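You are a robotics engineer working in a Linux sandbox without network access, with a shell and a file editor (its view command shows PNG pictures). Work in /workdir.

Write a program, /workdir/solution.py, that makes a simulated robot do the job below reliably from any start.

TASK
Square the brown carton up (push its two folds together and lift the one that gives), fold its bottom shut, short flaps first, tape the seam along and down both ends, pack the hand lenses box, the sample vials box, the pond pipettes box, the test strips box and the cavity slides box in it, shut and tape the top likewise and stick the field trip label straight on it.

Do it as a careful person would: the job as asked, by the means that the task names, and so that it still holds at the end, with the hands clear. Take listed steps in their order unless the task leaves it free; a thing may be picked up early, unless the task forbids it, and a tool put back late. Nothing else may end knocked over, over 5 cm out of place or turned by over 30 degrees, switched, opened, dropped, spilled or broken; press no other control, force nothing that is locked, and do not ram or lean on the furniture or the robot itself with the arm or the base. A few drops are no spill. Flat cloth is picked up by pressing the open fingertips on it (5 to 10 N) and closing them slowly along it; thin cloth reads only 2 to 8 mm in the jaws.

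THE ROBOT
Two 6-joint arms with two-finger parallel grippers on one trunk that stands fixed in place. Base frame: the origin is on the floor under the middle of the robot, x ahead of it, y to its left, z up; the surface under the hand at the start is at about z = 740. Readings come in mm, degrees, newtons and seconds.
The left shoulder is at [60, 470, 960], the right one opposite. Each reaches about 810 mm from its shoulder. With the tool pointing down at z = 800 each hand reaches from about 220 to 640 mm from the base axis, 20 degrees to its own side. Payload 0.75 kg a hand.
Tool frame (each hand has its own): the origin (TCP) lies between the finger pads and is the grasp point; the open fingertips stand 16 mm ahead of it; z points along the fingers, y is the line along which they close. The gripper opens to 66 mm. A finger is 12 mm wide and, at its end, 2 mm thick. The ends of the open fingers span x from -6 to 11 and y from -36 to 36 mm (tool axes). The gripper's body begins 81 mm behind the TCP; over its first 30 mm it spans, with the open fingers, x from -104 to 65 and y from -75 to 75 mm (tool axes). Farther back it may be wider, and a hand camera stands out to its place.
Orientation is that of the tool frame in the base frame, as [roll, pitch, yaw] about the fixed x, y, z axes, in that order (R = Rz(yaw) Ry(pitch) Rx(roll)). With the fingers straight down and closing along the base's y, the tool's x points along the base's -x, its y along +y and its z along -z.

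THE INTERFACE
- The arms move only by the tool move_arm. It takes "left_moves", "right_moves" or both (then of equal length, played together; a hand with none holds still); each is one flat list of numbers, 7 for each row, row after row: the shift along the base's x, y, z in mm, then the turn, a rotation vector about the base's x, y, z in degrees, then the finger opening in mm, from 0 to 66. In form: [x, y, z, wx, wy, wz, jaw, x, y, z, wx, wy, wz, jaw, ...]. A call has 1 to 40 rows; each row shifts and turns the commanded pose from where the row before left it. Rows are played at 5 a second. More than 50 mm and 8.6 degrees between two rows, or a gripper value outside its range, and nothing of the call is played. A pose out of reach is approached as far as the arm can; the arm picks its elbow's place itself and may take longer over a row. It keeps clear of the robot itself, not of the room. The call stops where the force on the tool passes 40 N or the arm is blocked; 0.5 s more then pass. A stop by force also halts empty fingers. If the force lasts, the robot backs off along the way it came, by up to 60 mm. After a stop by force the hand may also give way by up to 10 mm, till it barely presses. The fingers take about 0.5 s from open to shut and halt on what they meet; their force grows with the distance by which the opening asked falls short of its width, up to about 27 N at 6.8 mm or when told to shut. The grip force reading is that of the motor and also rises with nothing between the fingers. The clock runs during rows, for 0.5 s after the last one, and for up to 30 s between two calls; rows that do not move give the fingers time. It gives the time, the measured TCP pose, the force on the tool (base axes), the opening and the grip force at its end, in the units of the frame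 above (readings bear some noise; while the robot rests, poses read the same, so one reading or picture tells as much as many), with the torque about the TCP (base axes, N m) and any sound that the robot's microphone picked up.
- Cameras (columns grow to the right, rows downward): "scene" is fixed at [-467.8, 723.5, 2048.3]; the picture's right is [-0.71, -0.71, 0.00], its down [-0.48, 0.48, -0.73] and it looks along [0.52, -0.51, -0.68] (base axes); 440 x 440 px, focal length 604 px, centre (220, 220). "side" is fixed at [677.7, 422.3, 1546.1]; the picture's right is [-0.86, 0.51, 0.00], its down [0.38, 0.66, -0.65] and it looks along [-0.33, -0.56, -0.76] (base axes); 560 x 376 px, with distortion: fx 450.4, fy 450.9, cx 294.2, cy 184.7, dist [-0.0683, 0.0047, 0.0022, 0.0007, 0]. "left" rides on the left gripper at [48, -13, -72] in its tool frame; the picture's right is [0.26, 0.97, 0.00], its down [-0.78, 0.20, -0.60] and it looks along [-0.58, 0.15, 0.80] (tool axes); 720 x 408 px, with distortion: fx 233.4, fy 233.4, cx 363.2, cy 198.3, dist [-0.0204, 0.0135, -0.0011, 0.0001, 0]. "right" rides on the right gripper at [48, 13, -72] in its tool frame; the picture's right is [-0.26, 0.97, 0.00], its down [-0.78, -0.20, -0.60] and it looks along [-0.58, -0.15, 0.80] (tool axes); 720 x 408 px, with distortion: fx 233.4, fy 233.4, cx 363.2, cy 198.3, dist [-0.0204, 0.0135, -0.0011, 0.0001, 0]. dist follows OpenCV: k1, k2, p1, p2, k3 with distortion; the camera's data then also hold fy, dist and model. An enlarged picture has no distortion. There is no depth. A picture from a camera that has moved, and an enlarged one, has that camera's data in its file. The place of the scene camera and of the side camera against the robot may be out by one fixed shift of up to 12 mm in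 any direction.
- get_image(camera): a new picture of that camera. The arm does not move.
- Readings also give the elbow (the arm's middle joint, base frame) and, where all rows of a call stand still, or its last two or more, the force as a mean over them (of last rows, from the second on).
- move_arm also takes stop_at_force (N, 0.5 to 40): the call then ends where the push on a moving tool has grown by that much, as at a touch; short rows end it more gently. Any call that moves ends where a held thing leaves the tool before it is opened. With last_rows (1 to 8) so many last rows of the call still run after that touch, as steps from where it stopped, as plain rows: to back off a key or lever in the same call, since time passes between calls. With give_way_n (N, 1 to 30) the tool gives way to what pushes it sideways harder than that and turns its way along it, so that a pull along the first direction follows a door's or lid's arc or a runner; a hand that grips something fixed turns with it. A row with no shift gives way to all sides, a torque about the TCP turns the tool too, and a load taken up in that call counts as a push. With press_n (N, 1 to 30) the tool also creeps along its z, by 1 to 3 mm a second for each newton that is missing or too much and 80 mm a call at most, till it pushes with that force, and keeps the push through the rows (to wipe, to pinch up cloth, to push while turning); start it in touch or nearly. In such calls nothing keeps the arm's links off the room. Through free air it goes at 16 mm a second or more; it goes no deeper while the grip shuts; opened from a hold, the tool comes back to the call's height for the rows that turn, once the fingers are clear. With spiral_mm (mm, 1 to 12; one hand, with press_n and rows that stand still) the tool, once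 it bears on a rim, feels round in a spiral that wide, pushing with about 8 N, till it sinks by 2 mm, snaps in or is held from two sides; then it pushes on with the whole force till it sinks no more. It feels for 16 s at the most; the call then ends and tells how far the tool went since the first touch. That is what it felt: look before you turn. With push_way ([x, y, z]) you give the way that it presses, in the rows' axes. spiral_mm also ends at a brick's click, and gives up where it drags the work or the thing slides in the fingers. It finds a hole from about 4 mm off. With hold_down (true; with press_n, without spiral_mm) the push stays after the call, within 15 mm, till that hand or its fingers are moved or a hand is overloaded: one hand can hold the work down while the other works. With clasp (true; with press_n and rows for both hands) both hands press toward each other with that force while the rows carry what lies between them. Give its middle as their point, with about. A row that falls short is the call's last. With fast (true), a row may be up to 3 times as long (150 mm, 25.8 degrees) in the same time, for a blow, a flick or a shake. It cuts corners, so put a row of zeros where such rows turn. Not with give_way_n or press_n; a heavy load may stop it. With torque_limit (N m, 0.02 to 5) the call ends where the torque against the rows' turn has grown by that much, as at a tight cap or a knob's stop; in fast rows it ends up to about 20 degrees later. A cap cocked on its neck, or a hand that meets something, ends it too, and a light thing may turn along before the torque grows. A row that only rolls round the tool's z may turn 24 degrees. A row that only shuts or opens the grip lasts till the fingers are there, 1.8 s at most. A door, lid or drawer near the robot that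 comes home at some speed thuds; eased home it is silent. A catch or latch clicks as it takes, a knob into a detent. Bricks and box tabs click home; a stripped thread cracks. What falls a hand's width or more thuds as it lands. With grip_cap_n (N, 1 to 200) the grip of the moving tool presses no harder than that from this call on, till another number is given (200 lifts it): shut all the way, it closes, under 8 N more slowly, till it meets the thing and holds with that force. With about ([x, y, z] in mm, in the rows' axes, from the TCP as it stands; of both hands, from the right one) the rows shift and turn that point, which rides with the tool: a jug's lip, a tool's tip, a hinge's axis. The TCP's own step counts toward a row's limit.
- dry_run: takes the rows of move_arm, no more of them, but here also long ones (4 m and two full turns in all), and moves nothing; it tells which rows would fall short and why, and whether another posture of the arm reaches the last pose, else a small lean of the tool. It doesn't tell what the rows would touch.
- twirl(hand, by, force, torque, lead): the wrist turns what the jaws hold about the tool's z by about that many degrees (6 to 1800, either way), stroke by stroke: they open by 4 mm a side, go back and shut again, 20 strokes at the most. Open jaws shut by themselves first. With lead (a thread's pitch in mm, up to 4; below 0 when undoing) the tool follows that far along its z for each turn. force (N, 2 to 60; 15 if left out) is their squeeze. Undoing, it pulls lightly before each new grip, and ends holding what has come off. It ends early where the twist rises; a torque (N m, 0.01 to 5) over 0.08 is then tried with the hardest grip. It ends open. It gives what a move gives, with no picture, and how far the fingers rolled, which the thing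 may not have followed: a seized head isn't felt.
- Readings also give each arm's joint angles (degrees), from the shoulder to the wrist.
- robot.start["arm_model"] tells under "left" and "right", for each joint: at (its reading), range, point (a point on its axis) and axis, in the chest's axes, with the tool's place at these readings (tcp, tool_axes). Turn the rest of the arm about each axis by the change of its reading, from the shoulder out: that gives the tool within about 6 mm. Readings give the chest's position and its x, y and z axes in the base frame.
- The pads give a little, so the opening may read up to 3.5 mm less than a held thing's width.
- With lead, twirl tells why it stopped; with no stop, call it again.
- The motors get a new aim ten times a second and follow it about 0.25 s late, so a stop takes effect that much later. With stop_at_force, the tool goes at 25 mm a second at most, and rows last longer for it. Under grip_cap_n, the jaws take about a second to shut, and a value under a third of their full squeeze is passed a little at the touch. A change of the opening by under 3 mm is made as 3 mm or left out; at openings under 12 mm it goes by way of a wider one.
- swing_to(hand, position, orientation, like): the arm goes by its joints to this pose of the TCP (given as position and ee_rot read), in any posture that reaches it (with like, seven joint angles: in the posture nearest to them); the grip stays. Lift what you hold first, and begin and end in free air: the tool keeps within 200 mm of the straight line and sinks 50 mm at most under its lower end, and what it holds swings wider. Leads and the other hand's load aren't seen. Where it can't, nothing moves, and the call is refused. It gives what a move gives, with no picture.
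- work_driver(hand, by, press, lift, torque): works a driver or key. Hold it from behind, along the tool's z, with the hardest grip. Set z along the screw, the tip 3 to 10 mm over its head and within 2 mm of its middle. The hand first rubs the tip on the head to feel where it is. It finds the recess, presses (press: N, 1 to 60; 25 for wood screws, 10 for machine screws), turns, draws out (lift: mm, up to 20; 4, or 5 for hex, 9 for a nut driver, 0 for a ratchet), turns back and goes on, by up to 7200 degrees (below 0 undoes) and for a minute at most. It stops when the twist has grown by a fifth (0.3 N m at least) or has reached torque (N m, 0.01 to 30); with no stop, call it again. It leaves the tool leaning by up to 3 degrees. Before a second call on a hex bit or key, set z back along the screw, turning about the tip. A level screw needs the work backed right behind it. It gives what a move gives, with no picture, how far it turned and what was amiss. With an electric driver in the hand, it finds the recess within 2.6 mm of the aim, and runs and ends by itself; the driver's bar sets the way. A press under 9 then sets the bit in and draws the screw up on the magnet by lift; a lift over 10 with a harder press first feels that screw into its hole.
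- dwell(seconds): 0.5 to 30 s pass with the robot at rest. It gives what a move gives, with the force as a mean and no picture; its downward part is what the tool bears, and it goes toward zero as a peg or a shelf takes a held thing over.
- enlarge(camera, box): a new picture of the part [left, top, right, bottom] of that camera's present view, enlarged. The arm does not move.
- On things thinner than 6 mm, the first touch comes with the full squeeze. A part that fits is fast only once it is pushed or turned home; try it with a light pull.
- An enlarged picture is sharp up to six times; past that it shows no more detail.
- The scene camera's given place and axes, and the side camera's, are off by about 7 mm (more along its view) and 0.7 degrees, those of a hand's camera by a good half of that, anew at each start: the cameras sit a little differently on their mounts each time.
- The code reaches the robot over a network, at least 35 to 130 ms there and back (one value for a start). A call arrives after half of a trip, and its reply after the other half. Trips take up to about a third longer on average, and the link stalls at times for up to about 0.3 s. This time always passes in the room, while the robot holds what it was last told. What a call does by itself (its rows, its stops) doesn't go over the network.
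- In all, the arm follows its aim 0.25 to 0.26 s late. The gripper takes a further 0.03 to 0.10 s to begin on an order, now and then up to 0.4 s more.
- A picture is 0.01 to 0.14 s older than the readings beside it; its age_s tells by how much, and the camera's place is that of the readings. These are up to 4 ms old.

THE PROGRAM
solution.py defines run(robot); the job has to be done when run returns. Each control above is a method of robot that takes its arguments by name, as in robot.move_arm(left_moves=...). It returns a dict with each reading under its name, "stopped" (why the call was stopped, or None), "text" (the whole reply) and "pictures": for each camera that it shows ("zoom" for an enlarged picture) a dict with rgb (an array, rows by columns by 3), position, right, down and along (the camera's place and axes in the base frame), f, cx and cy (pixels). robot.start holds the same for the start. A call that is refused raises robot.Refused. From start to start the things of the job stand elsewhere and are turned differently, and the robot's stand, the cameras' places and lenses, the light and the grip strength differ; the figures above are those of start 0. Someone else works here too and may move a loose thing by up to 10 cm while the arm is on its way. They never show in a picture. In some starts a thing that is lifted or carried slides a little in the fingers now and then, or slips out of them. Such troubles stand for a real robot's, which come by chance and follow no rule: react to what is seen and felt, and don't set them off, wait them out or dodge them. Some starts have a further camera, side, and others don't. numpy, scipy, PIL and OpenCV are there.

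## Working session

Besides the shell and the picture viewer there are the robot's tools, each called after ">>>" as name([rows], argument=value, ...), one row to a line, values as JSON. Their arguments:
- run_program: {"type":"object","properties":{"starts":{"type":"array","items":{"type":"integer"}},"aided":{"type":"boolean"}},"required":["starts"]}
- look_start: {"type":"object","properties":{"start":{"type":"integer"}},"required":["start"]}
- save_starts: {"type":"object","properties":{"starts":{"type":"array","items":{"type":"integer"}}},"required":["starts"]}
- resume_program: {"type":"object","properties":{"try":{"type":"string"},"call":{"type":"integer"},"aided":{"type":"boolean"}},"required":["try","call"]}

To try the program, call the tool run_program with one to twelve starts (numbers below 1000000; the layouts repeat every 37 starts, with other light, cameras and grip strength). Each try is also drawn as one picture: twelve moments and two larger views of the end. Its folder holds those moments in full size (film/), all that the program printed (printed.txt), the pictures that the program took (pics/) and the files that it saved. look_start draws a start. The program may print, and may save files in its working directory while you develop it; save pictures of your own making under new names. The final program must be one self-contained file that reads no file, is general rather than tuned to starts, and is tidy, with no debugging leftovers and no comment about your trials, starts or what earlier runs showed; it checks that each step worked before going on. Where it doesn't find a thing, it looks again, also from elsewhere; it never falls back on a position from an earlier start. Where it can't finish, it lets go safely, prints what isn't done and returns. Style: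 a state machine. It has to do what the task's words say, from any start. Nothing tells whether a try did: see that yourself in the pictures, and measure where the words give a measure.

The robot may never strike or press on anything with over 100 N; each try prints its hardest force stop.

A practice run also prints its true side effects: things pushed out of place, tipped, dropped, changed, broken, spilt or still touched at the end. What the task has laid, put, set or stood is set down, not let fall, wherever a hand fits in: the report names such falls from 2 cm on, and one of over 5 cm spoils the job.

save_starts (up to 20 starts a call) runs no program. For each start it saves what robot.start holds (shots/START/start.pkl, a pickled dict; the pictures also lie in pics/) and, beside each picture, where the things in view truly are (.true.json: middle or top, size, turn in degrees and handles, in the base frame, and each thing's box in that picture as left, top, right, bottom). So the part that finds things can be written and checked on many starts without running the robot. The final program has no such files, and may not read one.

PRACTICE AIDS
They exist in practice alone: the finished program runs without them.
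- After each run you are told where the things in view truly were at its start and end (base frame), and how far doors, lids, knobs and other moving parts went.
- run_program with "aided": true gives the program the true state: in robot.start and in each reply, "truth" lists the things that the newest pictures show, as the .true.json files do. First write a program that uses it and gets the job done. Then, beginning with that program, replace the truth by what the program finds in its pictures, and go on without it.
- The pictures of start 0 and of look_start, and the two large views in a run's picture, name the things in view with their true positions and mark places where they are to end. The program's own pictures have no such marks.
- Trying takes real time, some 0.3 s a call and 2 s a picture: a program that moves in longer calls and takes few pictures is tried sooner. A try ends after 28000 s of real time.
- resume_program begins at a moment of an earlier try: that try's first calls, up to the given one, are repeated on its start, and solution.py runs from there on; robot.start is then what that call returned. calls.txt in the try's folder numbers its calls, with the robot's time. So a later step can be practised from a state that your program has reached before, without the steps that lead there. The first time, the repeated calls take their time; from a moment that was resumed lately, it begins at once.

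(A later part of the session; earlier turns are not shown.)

```bash
cd /workdir && cat src/eyes.py
```

```text
ANYWHERE = {"carton": ((150, -450), (640, 100)), "box": ((170, -420), (760, 480)),
            "gun": ((220, -780), (620, -330)), "label": ((400, -300), (800, 200))}


def round_about(point, reach=150):
    return np.asarray(point[:2]) - reach, np.asarray(point[:2]) + reach


class Eyes:
    """Finds the things in the pictures that were last taken. A finder gives None for what does not show."""

    def __init__(self, rig):
        self.rig, self.seen, self.casts, self.fixes = rig, [], {}, {}
        self.lenses = {camera: View(picture, rig.arms.get(camera)) for camera, picture in rig.robot.start["pictures"].items()}

    def look(self, camera, point=None, size=0.0):
        """A new picture: all of it, or a ball of this size round a point, enlarged. None if that is out of sight."""
        lens, box = self.lenses[camera], None
        if camera in HANDS:
            arm = self.rig.arms[camera]
            lens.read_joints = arm.read_joints
            lens.correct(arm.offsets, arm.mount)
        if point is not None:
            middle, radius = lens.project(point), max(size / 2 * lens.f / np.linalg.norm(point - lens.eye), 30)
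            box = np.clip([*(middle - radius), *(middle + radius)], 0, (lens.width, lens.height) * 2)
            if min(box[2:] - box[:2]) < min(radius * 0.6, 100):
                return None
        view = self.rig.look(camera, None if camera in HANDS and (point is None or radius > 90) else box)
        view.cast, view.place = self.casts.get(camera, view.cast), self.fixes.get(camera, HERE) @ view.place
        return view

    def glance(self, point, size, keep=False):
        """New pictures of a ball from all cameras whose places are known."""
        views = [self.look(camera, point, size) for camera in (*HANDS, *self.fixes)]
        self.seen = self.seen * keep + [view for view in views if view]

    def calibrate_hands(self):
        misses = calibrate(self.rig, self.seen)
        log("   cal", len(misses), np.median(misses), np.mean(misses < 1))  # dev
        if np.mean(misses < 1.0) < 0.6:
            raise Trouble("the hand cameras' pictures do not agree")
        for hand in HANDS:
            self.casts[hand] = colour_cast([view for view in self.seen if view.hand == hand])
        for view in self.seen:
            view.cast, view.paints = self.casts[view.hand], {}

    def calibrate_fixed(self, parts, points):
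        """Finds the true places of the fixed cameras from known things, which lie round these points."""
        for camera, lens in self.lenses.items():
            views = [] if camera in HANDS else [view for point in points for view in [self.look(camera, point, 560)] if view]
            if not views:
                continue
            self.casts[camera] = colour_cast(views)
            for view in views:
                view.cast, view.doubt = self.casts[camera], 0.1

            def error(numbers):
                return pose(from_rotvec(numbers[:3] / 20), lens.eye + numbers[3:]) @ pose(None, -lens.eye)

            def shape(numbers):
                return [(name, moved(own, error(numbers)), moved(hiding, error(numbers))) for name, own, hiding in parts]

            fit = Fit(views, shape, np.zeros(6), (14, 14, 14, 10, 10, 10), 55.0)
            log("   fixed", camera, fit.numbers, fit.hits, round(fit.share, 2), fit.doubts)  # dev
            if fit.hits > 150 and fit.share > 0.4:
                self.fixes[camera] = inverse(error(fit.numbers))

    def mat(self, carton):
        at, _ = search(self.seen, [("mat", MAT, MAT_TOP, 1.0)], [0], (100, -600), (760, 300))
        fit = fit_level(self.seen, [("mat", MAT_TOP, [])], level(*at, MAT - 0.5), (30, 30, 1, 0.3), 30, panel_blocks(carton))
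        log("   mat", fit.numbers, fit.hits, round(fit.share, 2), fit.doubts)  # dev
        return fit.pose if fit.hits > 60 and fit.doubts[0] < 3 else None

    def first_good(self, fits, hits, share, doubt):
        """The first of these fits that has met enough of its outline to be sure of its place."""
        for fit in fits:
            self.last = fit  # dev
            if fit.hits >= hits and fit.share >= share and fit.doubts[:3].max() <= doubt:
                return fit
        return None

    def carton(self, guess, anywhere=False, opening=0.0, flaps=8.0, doubt=1.2):
        """The carton near the guess; opening and flaps tell by how many degrees those may be out."""
        how = dict(opening=opening, flaps=np.full(4, flaps * (guess.stance != "lying")))

        def fits():
            if not anywhere:
                yield fit_carton(self.seen, likeliest_flaps(self.seen, guess) if flaps > 20 else guess, **how)
            yaws = np.arange(-150, -29, 5) if anywhere else guess.yaw + np.arange(-40, 41, 5)
            region = ANYWHERE["carton"] if anywhere else round_about((guess.x, guess.y))
            found = fit_carton(self.seen, search_carton(self.seen, guess, *region, yaws), 32.0, **how)
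            yield fit_carton(self.seen, likeliest_flaps(self.seen, found.carton), **how) if flaps > 20 else found

        fit = self.first_good(fits(), 40, 0.55, doubt)
        return fit and fit.carton

    def box(self, name, guess, hiding):
        def fits():
            if guess is not None:
                yield fit_box(self.seen, name, guess, hiding=hiding)
                yield fit_box(self.seen, name, search_box(self.seen, name, *round_about(guess[:2, 3]), hiding), hiding=hiding)
            yield fit_box(self.seen, name, search_box(self.seen, name, *ANYWHERE["box"], hiding), hiding=hiding)

        fit = self.first_good(fits(), 25, 0.55, 2.5)
        turned = fit and guess is not None and fit.pose[:3, 0] @ guess[:3, 0] < 0
        return fit and fit.pose @ pose(rot(Z, 180 * turned))

    def level_thing(self, kind, guess):
        """The gun or the label as it lies."""
        looks, seek, spread = {"gun": (GUN_LOOKS, search_gun, 1.0), "label": (LABEL_LOOKS, search_label, 1.5)}[kind]

        def fits():
            if guess is not None:
                yield fit_level(self.seen, looks, guess, (20, 20, 15, spread))
            yield fit_level(self.seen, looks, seek(self.seen, *ANYWHERE[kind]), (20, 20, 15, spread))

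        fit = self.first_good(fits(), 40, 0.4, 2.0)
        return fit and (level(*fit.numbers) if kind == "label" else fit.pose)

    def gun_in_hand(self, guess, unsure=False):
        """The numbers of how the gun hangs in the right jaws."""
        tool = self.rig.right.pose
        self.glance(apply(tool, (20, 0, 100)), 380)
        starts = [np.add(guess, (by, 0, 0, 0, 0)) for by in ((0, -10, 10, -22) if unsure else (0,))]
        spread = (12, 4, 2, 6, 3) if unsure else (3, 4, 1, 3, 1.5)
        fits = [fit_gun_in_hand(self.seen, tool, start, spread, 20.0 if unsure else 12.0) for start in starts]
        fit = self.first_good(sorted(fits, key=lambda fit: -fit.hits), 40, 0.35, 2.5)
        return fit and fit.numbers

    def box_in_hand(self, hand, name, held):
        """The tool's pose in the frame of the box that it holds."""
        view = self.look(hand)
        self.seen = [view]
        fits = [fit_box_in_hand(self.seen, name, view.tool @ inverse(held) @ pose(rot(Z, turn))) for turn in (0, 180)]
        turn = int(fits[1].score > fits[0].score)
        fit = self.first_good([fits[turn]], 15, 0.5, 6.0)
        return fit and inverse(fit.pose @ pose(rot(Z, 180 * turn))) @ view.tool

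    def label_in_hand(self, hand, pinch):
        """The tool's pose in the frame of the label that it holds."""
        tool = self.rig.arms[hand].pose
        fit = self.first_good([fit_label_in_hand([view for view in self.seen if view.hand != hand], tool @ inverse(pinch))],
                              25, 0.4, 3.0)
        return fit and inverse(fit.pose) @ tool

    def label_at(self, L):
        """The label, if it lies flat near L."""
        fit = self.first_good([fit_level(self.seen, LABEL_LOOKS, L, (12, 12, 8, 1.0))], 40, 0.5, 2.0)
        return fit and fit.pose

    def bare_places(self, carton):
        """Which parts of the seam show no tape."""
        B, end = carton.rim, LONG / 2 + CARD + 0.5
        places = {"the left wall": [(-end, w, z) for w in (-8, 8) for z in (-8, -16, -24)],
                  "the seam": [(u, w, CARD / 2 + 0.5) for w in (-9, 9) for u in range(-90, 91, 30)],
                  "the right wall": [(end, w, z) for w in (-8, 8) for z in (-8, -16, -24)]}
        for name, points in places.items():
            log("   tape", name, cover(self.seen, "tape", apply(B, points), [block(B, (-109, -74, -90), (109, 74, 2))]))  # dev
        return []
```

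```bash
cd /workdir && cat src/job.py
```

```text
STEPS = ("square the carton up", "fold the bottom shut", "tape the bottom", *(f"pack the {name} box" for name in BOXES),
         "fold the top shut", "tape the top", "stick the label on straight")
MOST_TRIES = 4


class Job(Worker):
    """The states of the job; each returns the name of the next one."""

    def __init__(self, rig, eyes):
        super().__init__(rig, eyes)
        self.done, self.tries = set(), collections.Counter()
        self.stances, self.carried, self.packed = ["lying"], {}, {}
        self.hang, self.label_plan, self.stuck = None, None, None

    def run(self, state="survey"):
        while state:
            mark(self, state)  # dev
            try:
                state = getattr(self, state)()
            except Trouble as trouble:
                print(f"{state}: {trouble}")
                failed(self, state, trouble)  # dev
                self.tries[state] += 1
                state = "take_stock" if self.tries[state] < MOST_TRIES else "give_up" if state != "give_up" else None
        undone = [step for step in STEPS if step not in self.done]
        print("Not done: " + ", ".join(undone) if undone else "The job is done.")

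    # After a step that has not worked

    def let_go(self):
        """Puts back what the hands hold and takes them away from the work."""
        for hand in HANDS[::-1]:
            if hand in self.carried:
                self.return_box(hand)
            elif hand == "right" and self.hang is not None:
                self.return_gun()
            elif not (self.label_plan and self.label_plan[0] == hand):
                self.draw_back(hand)
            self.busy.discard(hand)
        self.park(*HANDS)

    def give_up(self):
        self.tries["give_up"] += MOST_TRIES - 2
        self.let_go()

    def take_stock(self):
        """Looks how things stand and picks the state to go on with."""
        self.let_go()
        if self.edge is None:
            return "survey"
        guesses = [self.carton.but(stance=stance) for stance in self.stances]

        def any_stance():
            return next(filter(None, (self.eyes.carton(guess, opening=25.0, flaps=25.0) for guess in guesses)), None)

        self.carton = self.find("carton", any_stance, self.carton.pose[:3, 3], 560)
        self.stances, flaps, end = [self.carton.stance], self.carton.upper, self.carton.end
        for name in list(self.boxes):
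            self.find_box(name)
        if self.carton.stance == "lying":
            return "clear_site"
        distance, turn = gap(self.carton.pose, self.carton.but(**self.site(self.carton.stance)).pose)
        if distance > 35 or turn > 12:
            return "bring_back"
        if f"tape the {end}" in self.done:
            if end == "bottom":
                return "turn_upright"
            return "lay_label" if self.label_plan else "fetch_label" if self.stuck is None else "check_label"
        if end == "top" and self.boxes:
            return "splay_flaps"
        if min(flaps["near"], flaps["far"]) > 80:
            return "hold_flaps"
        if flaps["near"] > 30 and min(flaps["left"], flaps["right"]) > 72:
            return "fold_near_flap"
        return "brace_carton" if end == "bottom" else "fold_short_flaps"

    def bring_back(self):
        self.clear(self.work_zone())
        grip = (14 if self.carton.end == "top" else 0, 0, -1)
        dip = 12 if self.carton.end == "top" else -12
        self.carry_carton(self.carton.but(**self.site(self.carton.stance)), grip, (dip, dip), 0)
        return "take_stock"

    # The flat carton

    def survey(self):
        rig, eyes = self.rig, self.eyes
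        eyes.seen = []
        for postures in zip(*SURVEY.values()):
            rig.sweep({hand: [vec(*joints)] for hand, joints in zip(SURVEY, postures)}, hold=1)
            eyes.seen += [eyes.look(hand) for hand in HANDS]
        eyes.calibrate_hands()
        self.park(*HANDS)
        middle, flat = vec(400, -150, TABLE), Carton("lying", 0, 0, -90, 2.0)
        self.carton = self.find("carton", lambda: eyes.carton(flat, anywhere=True), middle, 600, fresh=False)
        for name in BOXES:
            self.find_box(name, fresh=False)
        self.gun, self.label = self.find_level("gun", None, fresh=False), self.find_level("label", None, fresh=False)
        mat = self.find("mat", lambda: eyes.mat(self.carton), middle, 600, fresh=False)
        self.edge = mat[0, 3] - 178
        card = panel_blocks(self.carton)
        parts = [("card", card, []), ("mat", moved(MAT_TOP, mat), card), ("white", moved(LABEL_WHITE, self.label), []),
                 ("red", moved(GUN_HANDLE + GUN_HUB, self.gun), moved(GUN_ROLL, self.gun))]
        parts += [(name, *(moved(blocks, T) for blocks in box_looks(name))) for name, T in self.boxes.items()]
        boxes = np.mean([T[:3, 3] for T in self.boxes.values()], axis=0)
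        eyes.calibrate_fixed(parts, [self.carton.pose[:3, 3], self.gun[:3, 3], boxes])
        return "clear_site"

    def site(self, stance):
        """Where both arms can work on the carton."""
        x = max(352.0 if stance == "upright" else 322.0, self.edge + 90)
        if stance == "lying":
            feeder = apply(self.label, [(-62, -27, 0), (62, -27, 0)])[:, 0].min()
            return dict(stance=stance, yaw=-90.0, x=min(x + 25, feeder - 130), y=-195.0)
        return dict(stance=stance, yaw=-90.0, x=x, y=-158.0 if stance == "upright" else -162 - 0.2 * (x - 322))

    def clear_site(self):
        """Moves the boxes that lie in the way, and those that the standing carton would put out of reach."""
        self.clear(self.work_zone(150))
        for name in self.nearest_first():
            if self.remoteness(name) > 610:
                self.shift_box(name, self.free_places(name))
        self.park("left")
        return "stand_bottom_up" if self.carton.opening > 65 else "drag_carton"

    def drag_carton(self):
        """Slides the flat carton to where both hands can get at its folds."""
        rig, goal = self.rig, self.carton.but(**self.site("lying"))
        for _ in range(4):
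            distance, turn = gap(self.carton.pose, goal.pose)
            if distance < 18 and turn < 5:
                return "open_carton"
            F, G = self.carton.foot, goal.foot
            swings = max(0, int(np.ceil((5 * turn - distance) / 100)))
            way = [on_flat_carton(shifted(blend(F, G, t), 25 * Y * np.sin(2 * np.pi * swings * t)), force=8)
                   for t in np.linspace(0, 1, 4 * max(swings, 1) + 1)]
            self.begin("right", [on_flat_carton(F, 70 + self.carton.slant[2])] + way, OPEN)
            self.confirm_carton()
            rig.move(right=[on_flat_carton(F, 10), way[0]], step=12, hold=1)
            rig.move(right=way[1:], step=10, turn=3, hold=1)
            rig.move(right=[on_flat_carton(G), on_flat_carton(G, 90)])
            self.find_carton(goal)
        raise Trouble("the flat carton does not follow the hand")

    def open_carton(self):
        """Pushes the two folds together, lifts the one that gives and bends it past square."""
        rig, F = self.rig, self.carton.foot
        left_end, right_end = -LONG / 2, LONG / 2 + SHORT
        tips = {"left": FINGERTIP, "right": FINGERTIP - Y * OPEN / 2}

        def tip(hand):
            return apply(rig.arms[hand].pose, tips[hand])

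        self.begin("left", [chisel("left", F, left_end - 14, z) for z in (45, 0)], SHUT)
        self.begin("right", [chisel("right", F, right_end + 14, 45)] + [raised_fold(F, a) for a in (0, 45, 90, 135)], OPEN)
        self.confirm_carton()
        F = self.carton.foot
        rig.move(left=chisel("left", F, left_end - 14, 8), right=chisel("right", F, right_end + 14, 8), step=15)
        rig.move(left=chisel("left", F, left_end - 14, 0, -6 * Z), right=chisel("right", F, right_end + 14, 0, -6 * Z),
                 step=4, hold=1)
        heights = ((1.5, 4.5), (2.5, 6.0), (0.5, 3.0), (1.5, 4.5))[self.tries["open_carton"] % 4]
        FL, FR = (shifted(F, Z * (tip(hand)[2] - MAT + height)) for hand, height in zip(HANDS, heights))
        rig.move(left=[chisel("left", FL, left_end - 12, 3), chisel("left", FL, left_end - 6, 0)],
                 right=[raised_fold(FR, 1, off=12), raised_fold(FR, 0, off=6)], step=4, hold=1)
        rig.settle(*HANDS, within=0.6)
        rig.move(left=chisel("left", FL, left_end + 1, 0, X * 6), right=raised_fold(FR, 0, 6, off=-1), step=3, hold=1)
        flat = np.linalg.norm(tip("left") - tip("right"))
        rig.move(right=raised_fold(FR, 8, 8, off=-1), step=5)
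        rig.move(left=chisel("left", FL, left_end, 0, X * 20), right=raised_fold(FR, 12, 20), step=4, hold=1)
        rig.move(right=[raised_fold(FR, a, 20) for a in (20, 28)], step=8, hold=1)
        log("   span", flat, flat - np.linalg.norm(tip("left") - tip("right")), FL[2, 3] - MAT, FR[2, 3] - MAT)  # dev
        if not 5 < flat - np.linalg.norm(tip("left") - tip("right")) < 20:
            rig.move(left=chisel("left", FL, left_end - 10, 3), right=raised_fold(FR, 15, off=10), step=6)
            raise Trouble("the fold did not give")
        rig.move(left=[chisel("left", FL, left_end, 0, X * 12)] * 4,
                 right=[raised_fold(FR, a, 14) for a in (40, 55, 70, 84)], step=12)
        rig.move(right=raised_fold(FR, 86, 18, 5), step=6)
        self.carton = self.carton.but(opening=85.0, x=F[0, 3], y=F[1, 3])
        rig.move(left=[chisel("left", FL, left_end - 20, 5), chisel("left", FL, left_end - 120, 130)])
        rig.move(right=[raised_fold(FR, a, push, 6) for a, push in ((95, 18), (105, 16), (120, 12), (134, 10))], step=12)
        rig.move(right=[raised_fold(FR, a, off=off) for a, off in ((125, 0), (110, 0), (95, 0), (85, 8), (75, 70))], step=16)
        self.find_carton(self.carton, opening=15.0)
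        if self.carton.opening < 65:
            raise Trouble("the carton has sprung back")
        return "stand_bottom_up"

    def carry_carton(self, end, grip, dips, turn):
        """Clasps the carton by its end walls, turns it about its length and sets it down as `end`."""
        rig, B = self.rig, end.pose

        def stops():
            A, back = self.carton.pose, B @ pose(rot(X, -turn))
            way = [(A, dips[0]), (shifted(A, 12 * Z), dips[0])]
            for t in np.linspace(0, 1, 2 + abs(turn) // 22):
                C = blend(A, back, t) @ pose(rot(X, turn * t))
                lowest = apply(C @ inverse(A), self.carton.corners())[:, 2].min()
                way.append((shifted(C, Z * (MAT + (48 if turn else 14) - lowest)), dips[0] + (dips[1] - dips[0]) * t))
            return way + [(shifted(B, 14 * Z), dips[1])]

        def both(*way, **how):
            return {hand: [clasp(hand, C, grip, dip, **how) for C, dip in way] for hand in HANDS}

        for hand in HANDS:
            near = clasp(hand, shifted(self.carton.pose, 25 * Z), grip, dips[0], off=50)
            self.begin(hand, [near] + both(*stops())[hand], OPEN - 10 - abs(grip[1]) * 0.4)
        self.confirm_carton(opening=4.0)
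        way, self.stances = stops(), [end.stance, self.carton.stance]
        rig.move(**both(way[0], off=12), hold=1)
        rig.move(**both(way[0], force=12), step=4, hold=1)
        rig.move(**both(*way[1:], force=12), step=16)
        rig.move(**both((shifted(B, Z), dips[1]), force=12), step=4, hold=1)
        rig.move(**both((shifted(B, Z), dips[1]), off=10), step=5)
        rig.move(**both((shifted(B, 25 * Z), dips[1]), off=55))
        self.find_carton(end, opening=4.0)
        self.stances = [end.stance]

    def stand_bottom_up(self):
        self.carry_carton(self.carton.but(opening=90.0, **self.site("bottom up")), (0, 40, -1), (0, -12), -90)
        self.done.add("square the carton up")
        return "brace_carton"

    def brace_carton(self):
        """Creases one short flap inward, where it keeps the walls square."""
        rig, B, start = self.rig, self.carton.rim, self.carton.upper["left"]
        if start > 15:
            return "fold_short_flaps"
        self.begin("right", [on_flap_top(B, start, 120)] + [on_flap_top(B, a) for a in (start, 55)], OPEN)
        B = self.confirm_carton(opening=4.0)
        rig.move(right=on_flap_top(B, start), step=16, hold=1)
        if rig.grip("right", SHUT, grip_cap_n=FULL_GRIP_N) < 1:
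            raise Trouble("the short flap is not in the jaws")
        goal = self.carton.but(**self.site("bottom up"))
        G = goal.rim @ pose(None, -X * LONG / 2) @ pose(rot(Z, -6)) @ pose(None, X * LONG / 2)
        rig.move(right=[on_flap_top(blend(B, G, a / 55), a) for a in (10, 20, 30, 40, 48, 55, 55)], step=12, hold=1)
        rig.move(right=[on_flap_top(G, a) for a in (45, 35, 26)], step=12, hold=1)
        rig.grip("right", 24)
        rig.move(right=on_flap_top(G, 26, 120))
        self.find_carton(goal.folded(left=26), opening=4.0)
        return "fold_short_flaps"

    def turn_upright(self):
        self.park(*HANDS)
        self.clear(self.work_zone())
        self.carry_carton(self.carton.but(**self.site("upright")), (14, 0, -1), (-12, 12), 180)
        return "splay_flaps"

    def splay_flaps(self):
        """Bends the top flaps outward, two at a time, so that the hand fits between them."""
        rig = self.rig
        for sides, farthest in ((("left", "right"), (56, 70)), (("near", "far"), (80, 92))):
            if max(self.carton.upper[side] for side in sides) < -18:
                continue

            def both(angles, lift=0.0, force=0.0):
                return {hand: [in_flap(self.carton.rim, side, min(a, most), force * (a > 0), lift) for a in angles]
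                        for hand, side, most in zip(HANDS, sides, farthest)}

            arc = np.linspace(-28, max(farthest), 11)
            for hand in HANDS:
                self.begin(hand, both([-28], 60)[hand] + both(arc)[hand], SHUT)
            self.confirm_carton()
            rig.move(**both(arc, force=3), step=12, hold=2)
            rig.move(**both([60, 45, 30]), step=15)
            rig.move(**both([20], 70))
            self.find_carton(self.carton.folded(**{side: -0.6 * (most - 12) for side, most in zip(sides, farthest)}), flaps=15.0)
        if max(self.carton.upper.values()) > -12:
            raise Trouble("a top flap still stands in the way")
        return "pack_boxes"

    # The boxes

    def work_zone(self, beyond=63):
        x = self.site("bottom up")["x"]
        return block(HERE, (x - 90, -420, TABLE - 20), (x + beyond, 135, TABLE + 60))

    def plan_carry(self, hand, name, T, places, packing=False):
        """A grip that serves on the box at T and at one of the places, or None."""
        others, fingers = self.things(name)[1:], hand_skin(OPEN)

        def free(tool, room):
            return (best_posture(hand, [shifted(tool, 60 * Z), tool])[1] > 3 and apply(tool, fingers)[:, 2].min() > TABLE + 2
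                    and all(clearance(apply(shifted(tool, z * Z), fingers), others) > room for z in (0, 20, 40, 60)))

        for grab, held in box_grips(BOXES[name], packing):
            if free(T @ grab, 3):
< truncated lines 288-471 >
... dev
        if width < 1:
            raise Trouble("the long flap is not in the jaws")

    def fold_near_flap(self):
        """Folds the near long flap over the short ones: by its edge while the carton is light, else by a push."""
        rig, B, near = self.rig, self.carton.rim, self.carton.upper["near"]
        w, wedged = np.interp(self.carton.upper["far"], [-45, 0], [36, 24]), "right" in self.busy
        if self.carton.end == "bottom":
            self.pinch_long_flap("left", near)
            arc = [on_long_flap("left", B, a) for a in np.linspace(near, 78, 8)[1:]]
        else:
            arc = [on_near_flap(B, a, force=np.interp(a - near, [0, 20], [0, 4.5])) for a in np.linspace(near, 90, 11)]
            self.begin("left", [shifted(on_near_flap(B, near, 22), 60 * Z)] + arc, SHUT)
            rig.move(left=on_near_flap(B, near, 14), step=20)
        if wedged:
            rig.move(right=wedge(B, OPEN / 2, -29, -4 * Z, w, 12), step=4, turn=2)
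        rig.move(left=arc, step=8, hold=1)
        self.carton = self.carton.folded(near=78, left=88, right=88)
        peek(self)  # dev
        if wedged:
            rig.move(right=wedge(B, OPEN / 2, -20, w=w), jaw={"right": 54}, step=3)
            rig.move(right=wedge(B, OPEN / 2, 100, w=w))
        self.busy.clear()
        self.measure_carton(flaps=25.0)
        if min(self.carton.upper[side] for side in ("left", "right")) < 72 or self.carton.upper["near"] < 50:
            raise Trouble("the near flap does not lie over the short ones")
        return "fold_far_flap"

    def fold_far_flap(self):
        rig, B, far = self.rig, self.carton.rim, self.carton.upper["far"]
        self.pinch_long_flap("right", far)
        rig.move(right=[on_long_flap("right", B, a) for a in np.linspace(far, 78, 11)[1:]], step=10, hold=1)
        if self.carton.end == "bottom":
            rig.move(left=[on_long_flap("left", B, a) for a in (68, 58, 48)], step=10)
            rig.grip("left", 24)
            rig.move(left=[on_long_flap("left", B, 48, 130), shifted(on_long_flap("left", B, 48, 150), 40 * Z)], step=20)
        else:
            rig.move(left=shifted(rig.left.pose, 70 * Z), step=15)
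        self.carton = self.carton.folded(near=45, far=45)
        self.begin("left", [holding_down(B, 12, z) for z in (75, 0)], SHUT)
        rig.move(left=holding_down(B, 12, 12, -4 * Z), step=10)
        rig.grip("right", 10)
        rig.move(right=on_long_flap("right", B, 78, 150), step=10)
        rig.move(left=holding_down(B, 12, 0, -12 * Z), right=shifted(on_long_flap("right", B, 78, 170), 90 * Z), step=20, hold=1)
        return "check_flaps"

    def hold_flaps(self):
        B = self.carton.rim
        self.begin("left", [holding_down(B, 12, z) for z in (75, 0)], SHUT)
        self.rig.move(left=[holding_down(B, 12, 15), holding_down(B, 12, 0, -12 * Z)], step=10, hold=1)
        return "check_flaps"

    def check_flaps(self):
        self.busy.add("left")
        B = self.measure_carton(self.carton.with_flaps((90, 90, 90, 90)), flaps=25.0)
        proud = self.rig.left.pose[2, 3] - holding_down(B, 12)[2, 3]
        log("   proud", proud)  # dev
        if proud > 8 or min(self.carton.upper.values()) < 70:
            raise Trouble("the flaps do not lie flat")
        self.carton = self.carton.with_flaps((90, 90, 90, 90))
        self.done.add(f"fold the {self.carton.end} shut")
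        return "fetch_gun"

    # The tape

    @property
    def hold(self):
        """The gun's pose in the right tool frame, but for its play between the pads."""
        return gun_in_hand(*(self.hang * (1, 0, 1, 1, 1)))

    def watch_gun(self, unsure=False):
        if abs(self.rig.right.width - 22) > 4:
            raise Trouble("the gun has left the jaws")
        hang = self.eyes.gun_in_hand(self.hang, unsure)
        if hang is not None:
            self.hang, self.load["right"] = hang, apply(gun_in_hand(*hang), GUN_SKIN)
        elif unsure:
            raise Trouble("the gun does not show in the jaws")

    def fetch_gun(self):
        """Lifts the gun about its nose and lets it swing in the jaws till it hangs nearly along the fingers."""
        rig, before = self.rig, self.gun
        self.begin("right", [shifted(lifting_gun(before, 0), 110 * Z)] + [lifting_gun(before, a) for a in (0, 60)], 45.0)
        self.gun = G = self.find_level("gun", before)
        low, high = lifting_gun(G, 0), shifted(lifting_gun(G, 60), 110 * Z)
        self.begin("right", [shifted(low, 110 * Z), low, high], 45.0)
        rig.move(right=[shifted(low, 40 * Z), shifted(low, 2 * Z)], step=20, hold=1)
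        if abs(rig.grip("right", SHUT, grip_cap_n=FULL_GRIP_N) - 22) > 3:
            raise Trouble("the gun's handle is not in the jaws")
        self.hang = np.zeros(5)
        rig.move(right=[lifting_gun(G, a) for a in (10, 20, 30, 40, 50, 60)] + [high], step=20)

        def tilted(angle):
            return placed(rot(G[:3, 1], -angle) @ high[:3, :3], PINCH, apply(high, PINCH) - 60 * G[:3, 0])

        for tilt in (32, 38, 44, 50):
            rig.move(right=tilted(tilt), turn=3, hold=3)
            self.watch_gun(unsure=True)
            if self.hang[0] > 11:
                break
        rig.move(right=tilted(self.hang[0]), turn=3)
        return "tape_seam"

    def tape_seam(self):
        """Rolls the tape up the left wall, along the seam and down the right wall, and cuts it there."""
        rig, B = self.rig, self.carton.rim
        end, top = LONG / 2 + CARD + ROLLER_RADIUS, CARD / 2 + ROLLER_RADIUS

        def gun(u, z, rake, push=0.0, way=0.0):
            """The roller at (u, z), pushing toward the right turned down by `way` degrees."""
            return carrying_gun(gun_on_seam(B, u, z, rake), self.hold, B[:3, :3] @ rot(Y, way) @ X * push)

        def roll(*stops, step=8):
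            rig.move(right=[gun(*stop) for stop in stops], step=step, turn=4, hold=1)
            trace_gun(self, stops[-1], B)  # dev

        aside = 25 * B[:3, 1]
        rig.move(right=[shifted(gun(190, 55, 62), aside), shifted(gun(0, 70, 55), aside), shifted(gun(-90, 60, 55), aside),
                        gun(-end - 25, 25, 64), gun(-end - 22, -20, 78)], step=24, turn=4, hold=1)
        self.watch_gun(unsure=True)
        B = self.confirm_carton(flaps=0.0)
        rig.sounds.clear()
        roll((-end - 8, -46, 83), step=10)
        if self.carton.end == "bottom":
            rig.move(left=holding_down(B, 12, 0, vec(-2, 0, -19)))
        roll((-end, -46, 83, 6), step=3)
        roll((-end, -22, 81, 6), (-end, -4, 78, 6))
        low = np.clip(-4 - apply(inverse(B) @ rig.right.pose @ self.hold, GUN_ROLLER)[2], -3, 8)
        roll((-118, 5 + low, 77, 5, 15), (-113, 9 + low, 77, 4, 30), (-108, 13 + low, 76, 3.7, 40), (-102, top + low, 76, 3.7, 55),
             (-92, top + low / 2, 75, 5, 70), (-86, top, 75, 6, 85), step=4)
        rig.move(left=[holding_down(B, 12, 0, -3 * Z), holding_down(B, 12, 20), holding_down(B, -48, 25),
                       holding_down(B, -48, 0, -12 * Z)], step=12, hold=1)
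        roll((-40, top, 58, 6, 90), (30, top, 36, 6, 90), (90, top, 14, 6, 90), step=12)
        self.watch_gun()
        B = self.measure_carton(flaps=0.0)
        roll((104, top, 12, 3.5, 90), (118, 9, 12, 2.5, 90), (127, 0, 12), (127, -20, 12), step=4)
        B = shifted(B, -6 * B[:3, 1])
        roll((end, -26, 14, 4.5, 180), step=3)
        roll((end, -36, 18, 4.5, 180), (end, -50, 25, 4.5, 180))
        roll((end, -52, 45, 4.5, 180), (end, -54, 54, 4.5, 180), (end + 2, -54, 62, 4.5, 180))
        roll((end + 30, -50, 60), (end + 60, 20, 70), step=15)
        rig.move(left=[holding_down(B, -48, 0, -3 * Z), holding_down(B, -48, 60)])
        self.busy.clear()
        return "put_gun_back"

    def return_gun(self):
        """Takes the gun away from the carton and lays it where it was, if it is still in the jaws."""
        rig, G = self.rig, self.gun

        def lowering(angle, lift=0.0):
            T = shifted(lifting_gun(G, angle), -self.hang[3] * rot(G[:3, 1], angle) @ G[:3, 0])
            return placed(rot(G[:3, 1], -angle * 0.5) @ T[:3, :3], PINCH, apply(T, PINCH) + Z * lift)

        if clearance(apply(rig.right.goal @ self.hold, GUN_SKIN), self.things("gun")) < 25:
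            with contextlib.suppress(Trouble):
                rig.move(right=shifted(rig.right.goal, 70 * Z), step=12)
            rig.right.restart()
        if abs(rig.right.width - 22) < 4:
            self.begin("right", [lowering(62, 70), lowering(62), lowering(0)], without=["gun"])
            rig.move(right=[lowering(a, 4) for a in (62, 50, 40, 30, 20, 10, 0)], step=16, hold=1)
            rig.grip("right", 45)
            rig.move(right=lowering(0, 110))
        self.hang = None
        self.load.pop("right", None)

    def put_gun_back(self):
        self.return_gun()
        self.gun = self.find_level("gun", self.gun)
        return "check_tape"

    def check_tape(self):
        """Looks at both end walls and at the seam between them."""
        self.park("left")
        self.eyes.seen = []
        for hand in HANDS:
            self.begin(hand, [facing_end_wall(hand, self.carton.rim)], OPEN)
            self.eyes.glance(self.carton.rim[:3, 3], 360, keep=True)
        self.carton = self.eyes.carton(self.carton, flaps=25.0, doubt=5.0) or self.carton
        bare = self.eyes.bare_places(self.carton)
        if bare or min(self.carton.upper.values()) < 70:
            raise Trouble("the tape does not hold " + (", ".join(bare) or "the flaps"))
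        self.carton = self.carton.with_flaps((90, 90, 90, 90))
        self.done.add(f"tape the {self.carton.end}")
        return "turn_upright" if self.carton.end == "bottom" else "fetch_label"

    # The label

    def plan_label(self):
        """A hand, a grip and a side of the seam that serve at the feeder and on the carton."""
        B, fingers = self.carton.rim, hand_skin(LABEL_JAW)
        at_feeder, at_carton = self.things("label"), self.things()
        for grip in label_grips():
            taking = [round_label(self.label, grip, 45), round_label(self.label, grip), holding_label(self.label, grip, 85, 45)]
            if min(clearance(apply(T, fingers), at_feeder) for T in taking) < 3:
                continue
            for hand, w in itertools.product(HANDS[::-1], (36, -36)):
                L = label_place(B, hand, w)
                laying = [holding_label(L, grip, 100), holding_label(L, grip), holding_label(L, grip, 40, 50)]
                pressing = [on_label(OTHER[hand], L, y, z) for y, z in ((90, 60), (-6, 0))]
                if (min(best_posture(*way)[1] for way in ((hand, taking), (hand, laying), (OTHER[hand], pressing))) > 3
                        and clearance(apply(laying[1], HAND_SKIN), at_carton) > 5):
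                    return hand, grip, w
        raise Trouble("no hand can take the label")

    def fetch_label(self):
        """Pinches the end of the label that stands out from the feeder, and peels the label off."""
        rig = self.rig
        self.park(*HANDS)
        self.label = before = self.find_level("label", self.label)
        hand, grip, w = self.plan_label()
        log("   label plan", hand, w, grip[0], grip[1][:3, 2] * 10)  # dev
        self.begin(hand, [round_label(before, grip, back) for back in (45, 0)], LABEL_JAW)
        self.busy.add(hand)
        self.label = L = self.find_level("label", before)
        if gap(before, L)[0] > 14:
            raise Trouble("the label is not where it was")
        rig.move(**{hand: [round_label(L, grip, back) for back in (20, 0)]}, step=8, hold=1)
        rig.settle(hand)
        rig.move(**{hand: holding_label(L, grip, 2)}, jaw={hand: 14}, step=4, hold=1)
        rig.grip(hand, SHUT, grip_cap_n=FULL_GRIP_N)
        peek_label(self, hand)  # dev
        rig.move(**{hand: [holding_label(L, grip, *at) for at in ((15, 2), (45, 20), (85, 45))]}, step=8)
        self.eyes.glance(L[:3, 3], 300)
        if self.eyes.label_at(L) is not None:
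            raise Trouble("the label is still on the feeder")
        self.label_plan, self.load[hand] = (hand, grip, w), apply(inverse(grip[1]), skin(-LABEL_HALF - 12 * Z, LABEL_HALF))
        return "lay_label"

    def lay_label(self):
        """Lays the label on the carton, far end first."""
        rig, (hand, grip, w) = self.rig, self.label_plan
        L, other = label_place(self.carton.rim, hand, w), OTHER[hand]
        self.busy.add(hand)
        self.begin(hand, [holding_label(L, grip, height) for height in (100, 0)])
        self.begin(other, [on_label(other, L, y, z) for y, z in ((90, 60), (-6, 0))], SHUT)
        L = label_place(self.confirm_carton(flaps=0.0), hand, w)
        pinch = self.find("label", lambda: self.eyes.label_in_hand(hand, grip[1]), rig.arms[hand].pose[:3, 3], 260)
        grip = grip[0], pinch
        self.begin(other, [on_label(other, L, y, z) for y, z in ((90, 60), (-6, 0))], SHUT)
        rig.move(**{hand: holding_label(L, grip, 75)}, step=10, hold=1)
        rig.settle(hand)
        rig.move(**{hand: [holding_label(L, grip, height) for height in (60, 45, 30, 15, 3)]}, step=4, hold=1)
        self.label_plan = hand, grip, w
        peek_label(self, hand)  # dev
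        return "press_label"

    def dab(self, hand, L, places):
        for y in places:
            self.rig.move(**{hand: [self.rig.arms[hand].goal if y == places[0] else on_label(hand, L, y + 8, 10),
                                    on_label(hand, L, y, 10)]}, step=12)
            self.rig.move(**{hand: on_label(hand, L, y, force=8)}, step=5, hold=2)

    def press_label(self):
        """The other hand presses the label on and holds it while the fingers come free; they then press their end on."""
        rig, (hand, grip, w) = self.rig, self.label_plan
        L, other = label_place(self.carton.rim, hand, w), OTHER[hand]
        self.label_plan, self.stuck = None, inverse(self.carton.rim) @ L
        del self.load[hand]
        self.dab(other, L, (42, 26, 10, -5))
        rig.grip(hand, 12)
        rig.move(**{hand: [holding_label(L, grip, 1, back) for back in (8, 36)]}, step=3, hold=1)
        rig.move(**{hand: holding_label(L, grip, 40, 50)}, step=8)
        peek_label(self, hand)  # dev
        rig.move(**{other: [on_label(other, L, -5, 10), on_label(other, L, 60, 60)]}, step=12)
        self.busy.clear()
        self.park(other)
        self.begin(hand, [on_label(hand, L, -10, z) for z in (50, 0)], SHUT)
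        self.dab(hand, L, (-10, -26, -42))
        rig.move(**{hand: [on_label(hand, L, -42, z) for z in (10, 60)]}, step=12)
        return "check_label"

    def check_label(self):
        self.park(*HANDS)
        B = self.measure_carton(flaps=0.0)
        L = self.find("label", lambda: self.eyes.label_at(B @ self.stuck), B[:3, 3], 300)
        log("   label on carton", apply(inverse(B), L[:3, 3]), wrap(yaw_of(L) - yaw_of(B), 90))  # dev
        if abs(wrap(yaw_of(L) - yaw_of(B), 90)) < 5:
            self.done.add("stick the label on straight")
```

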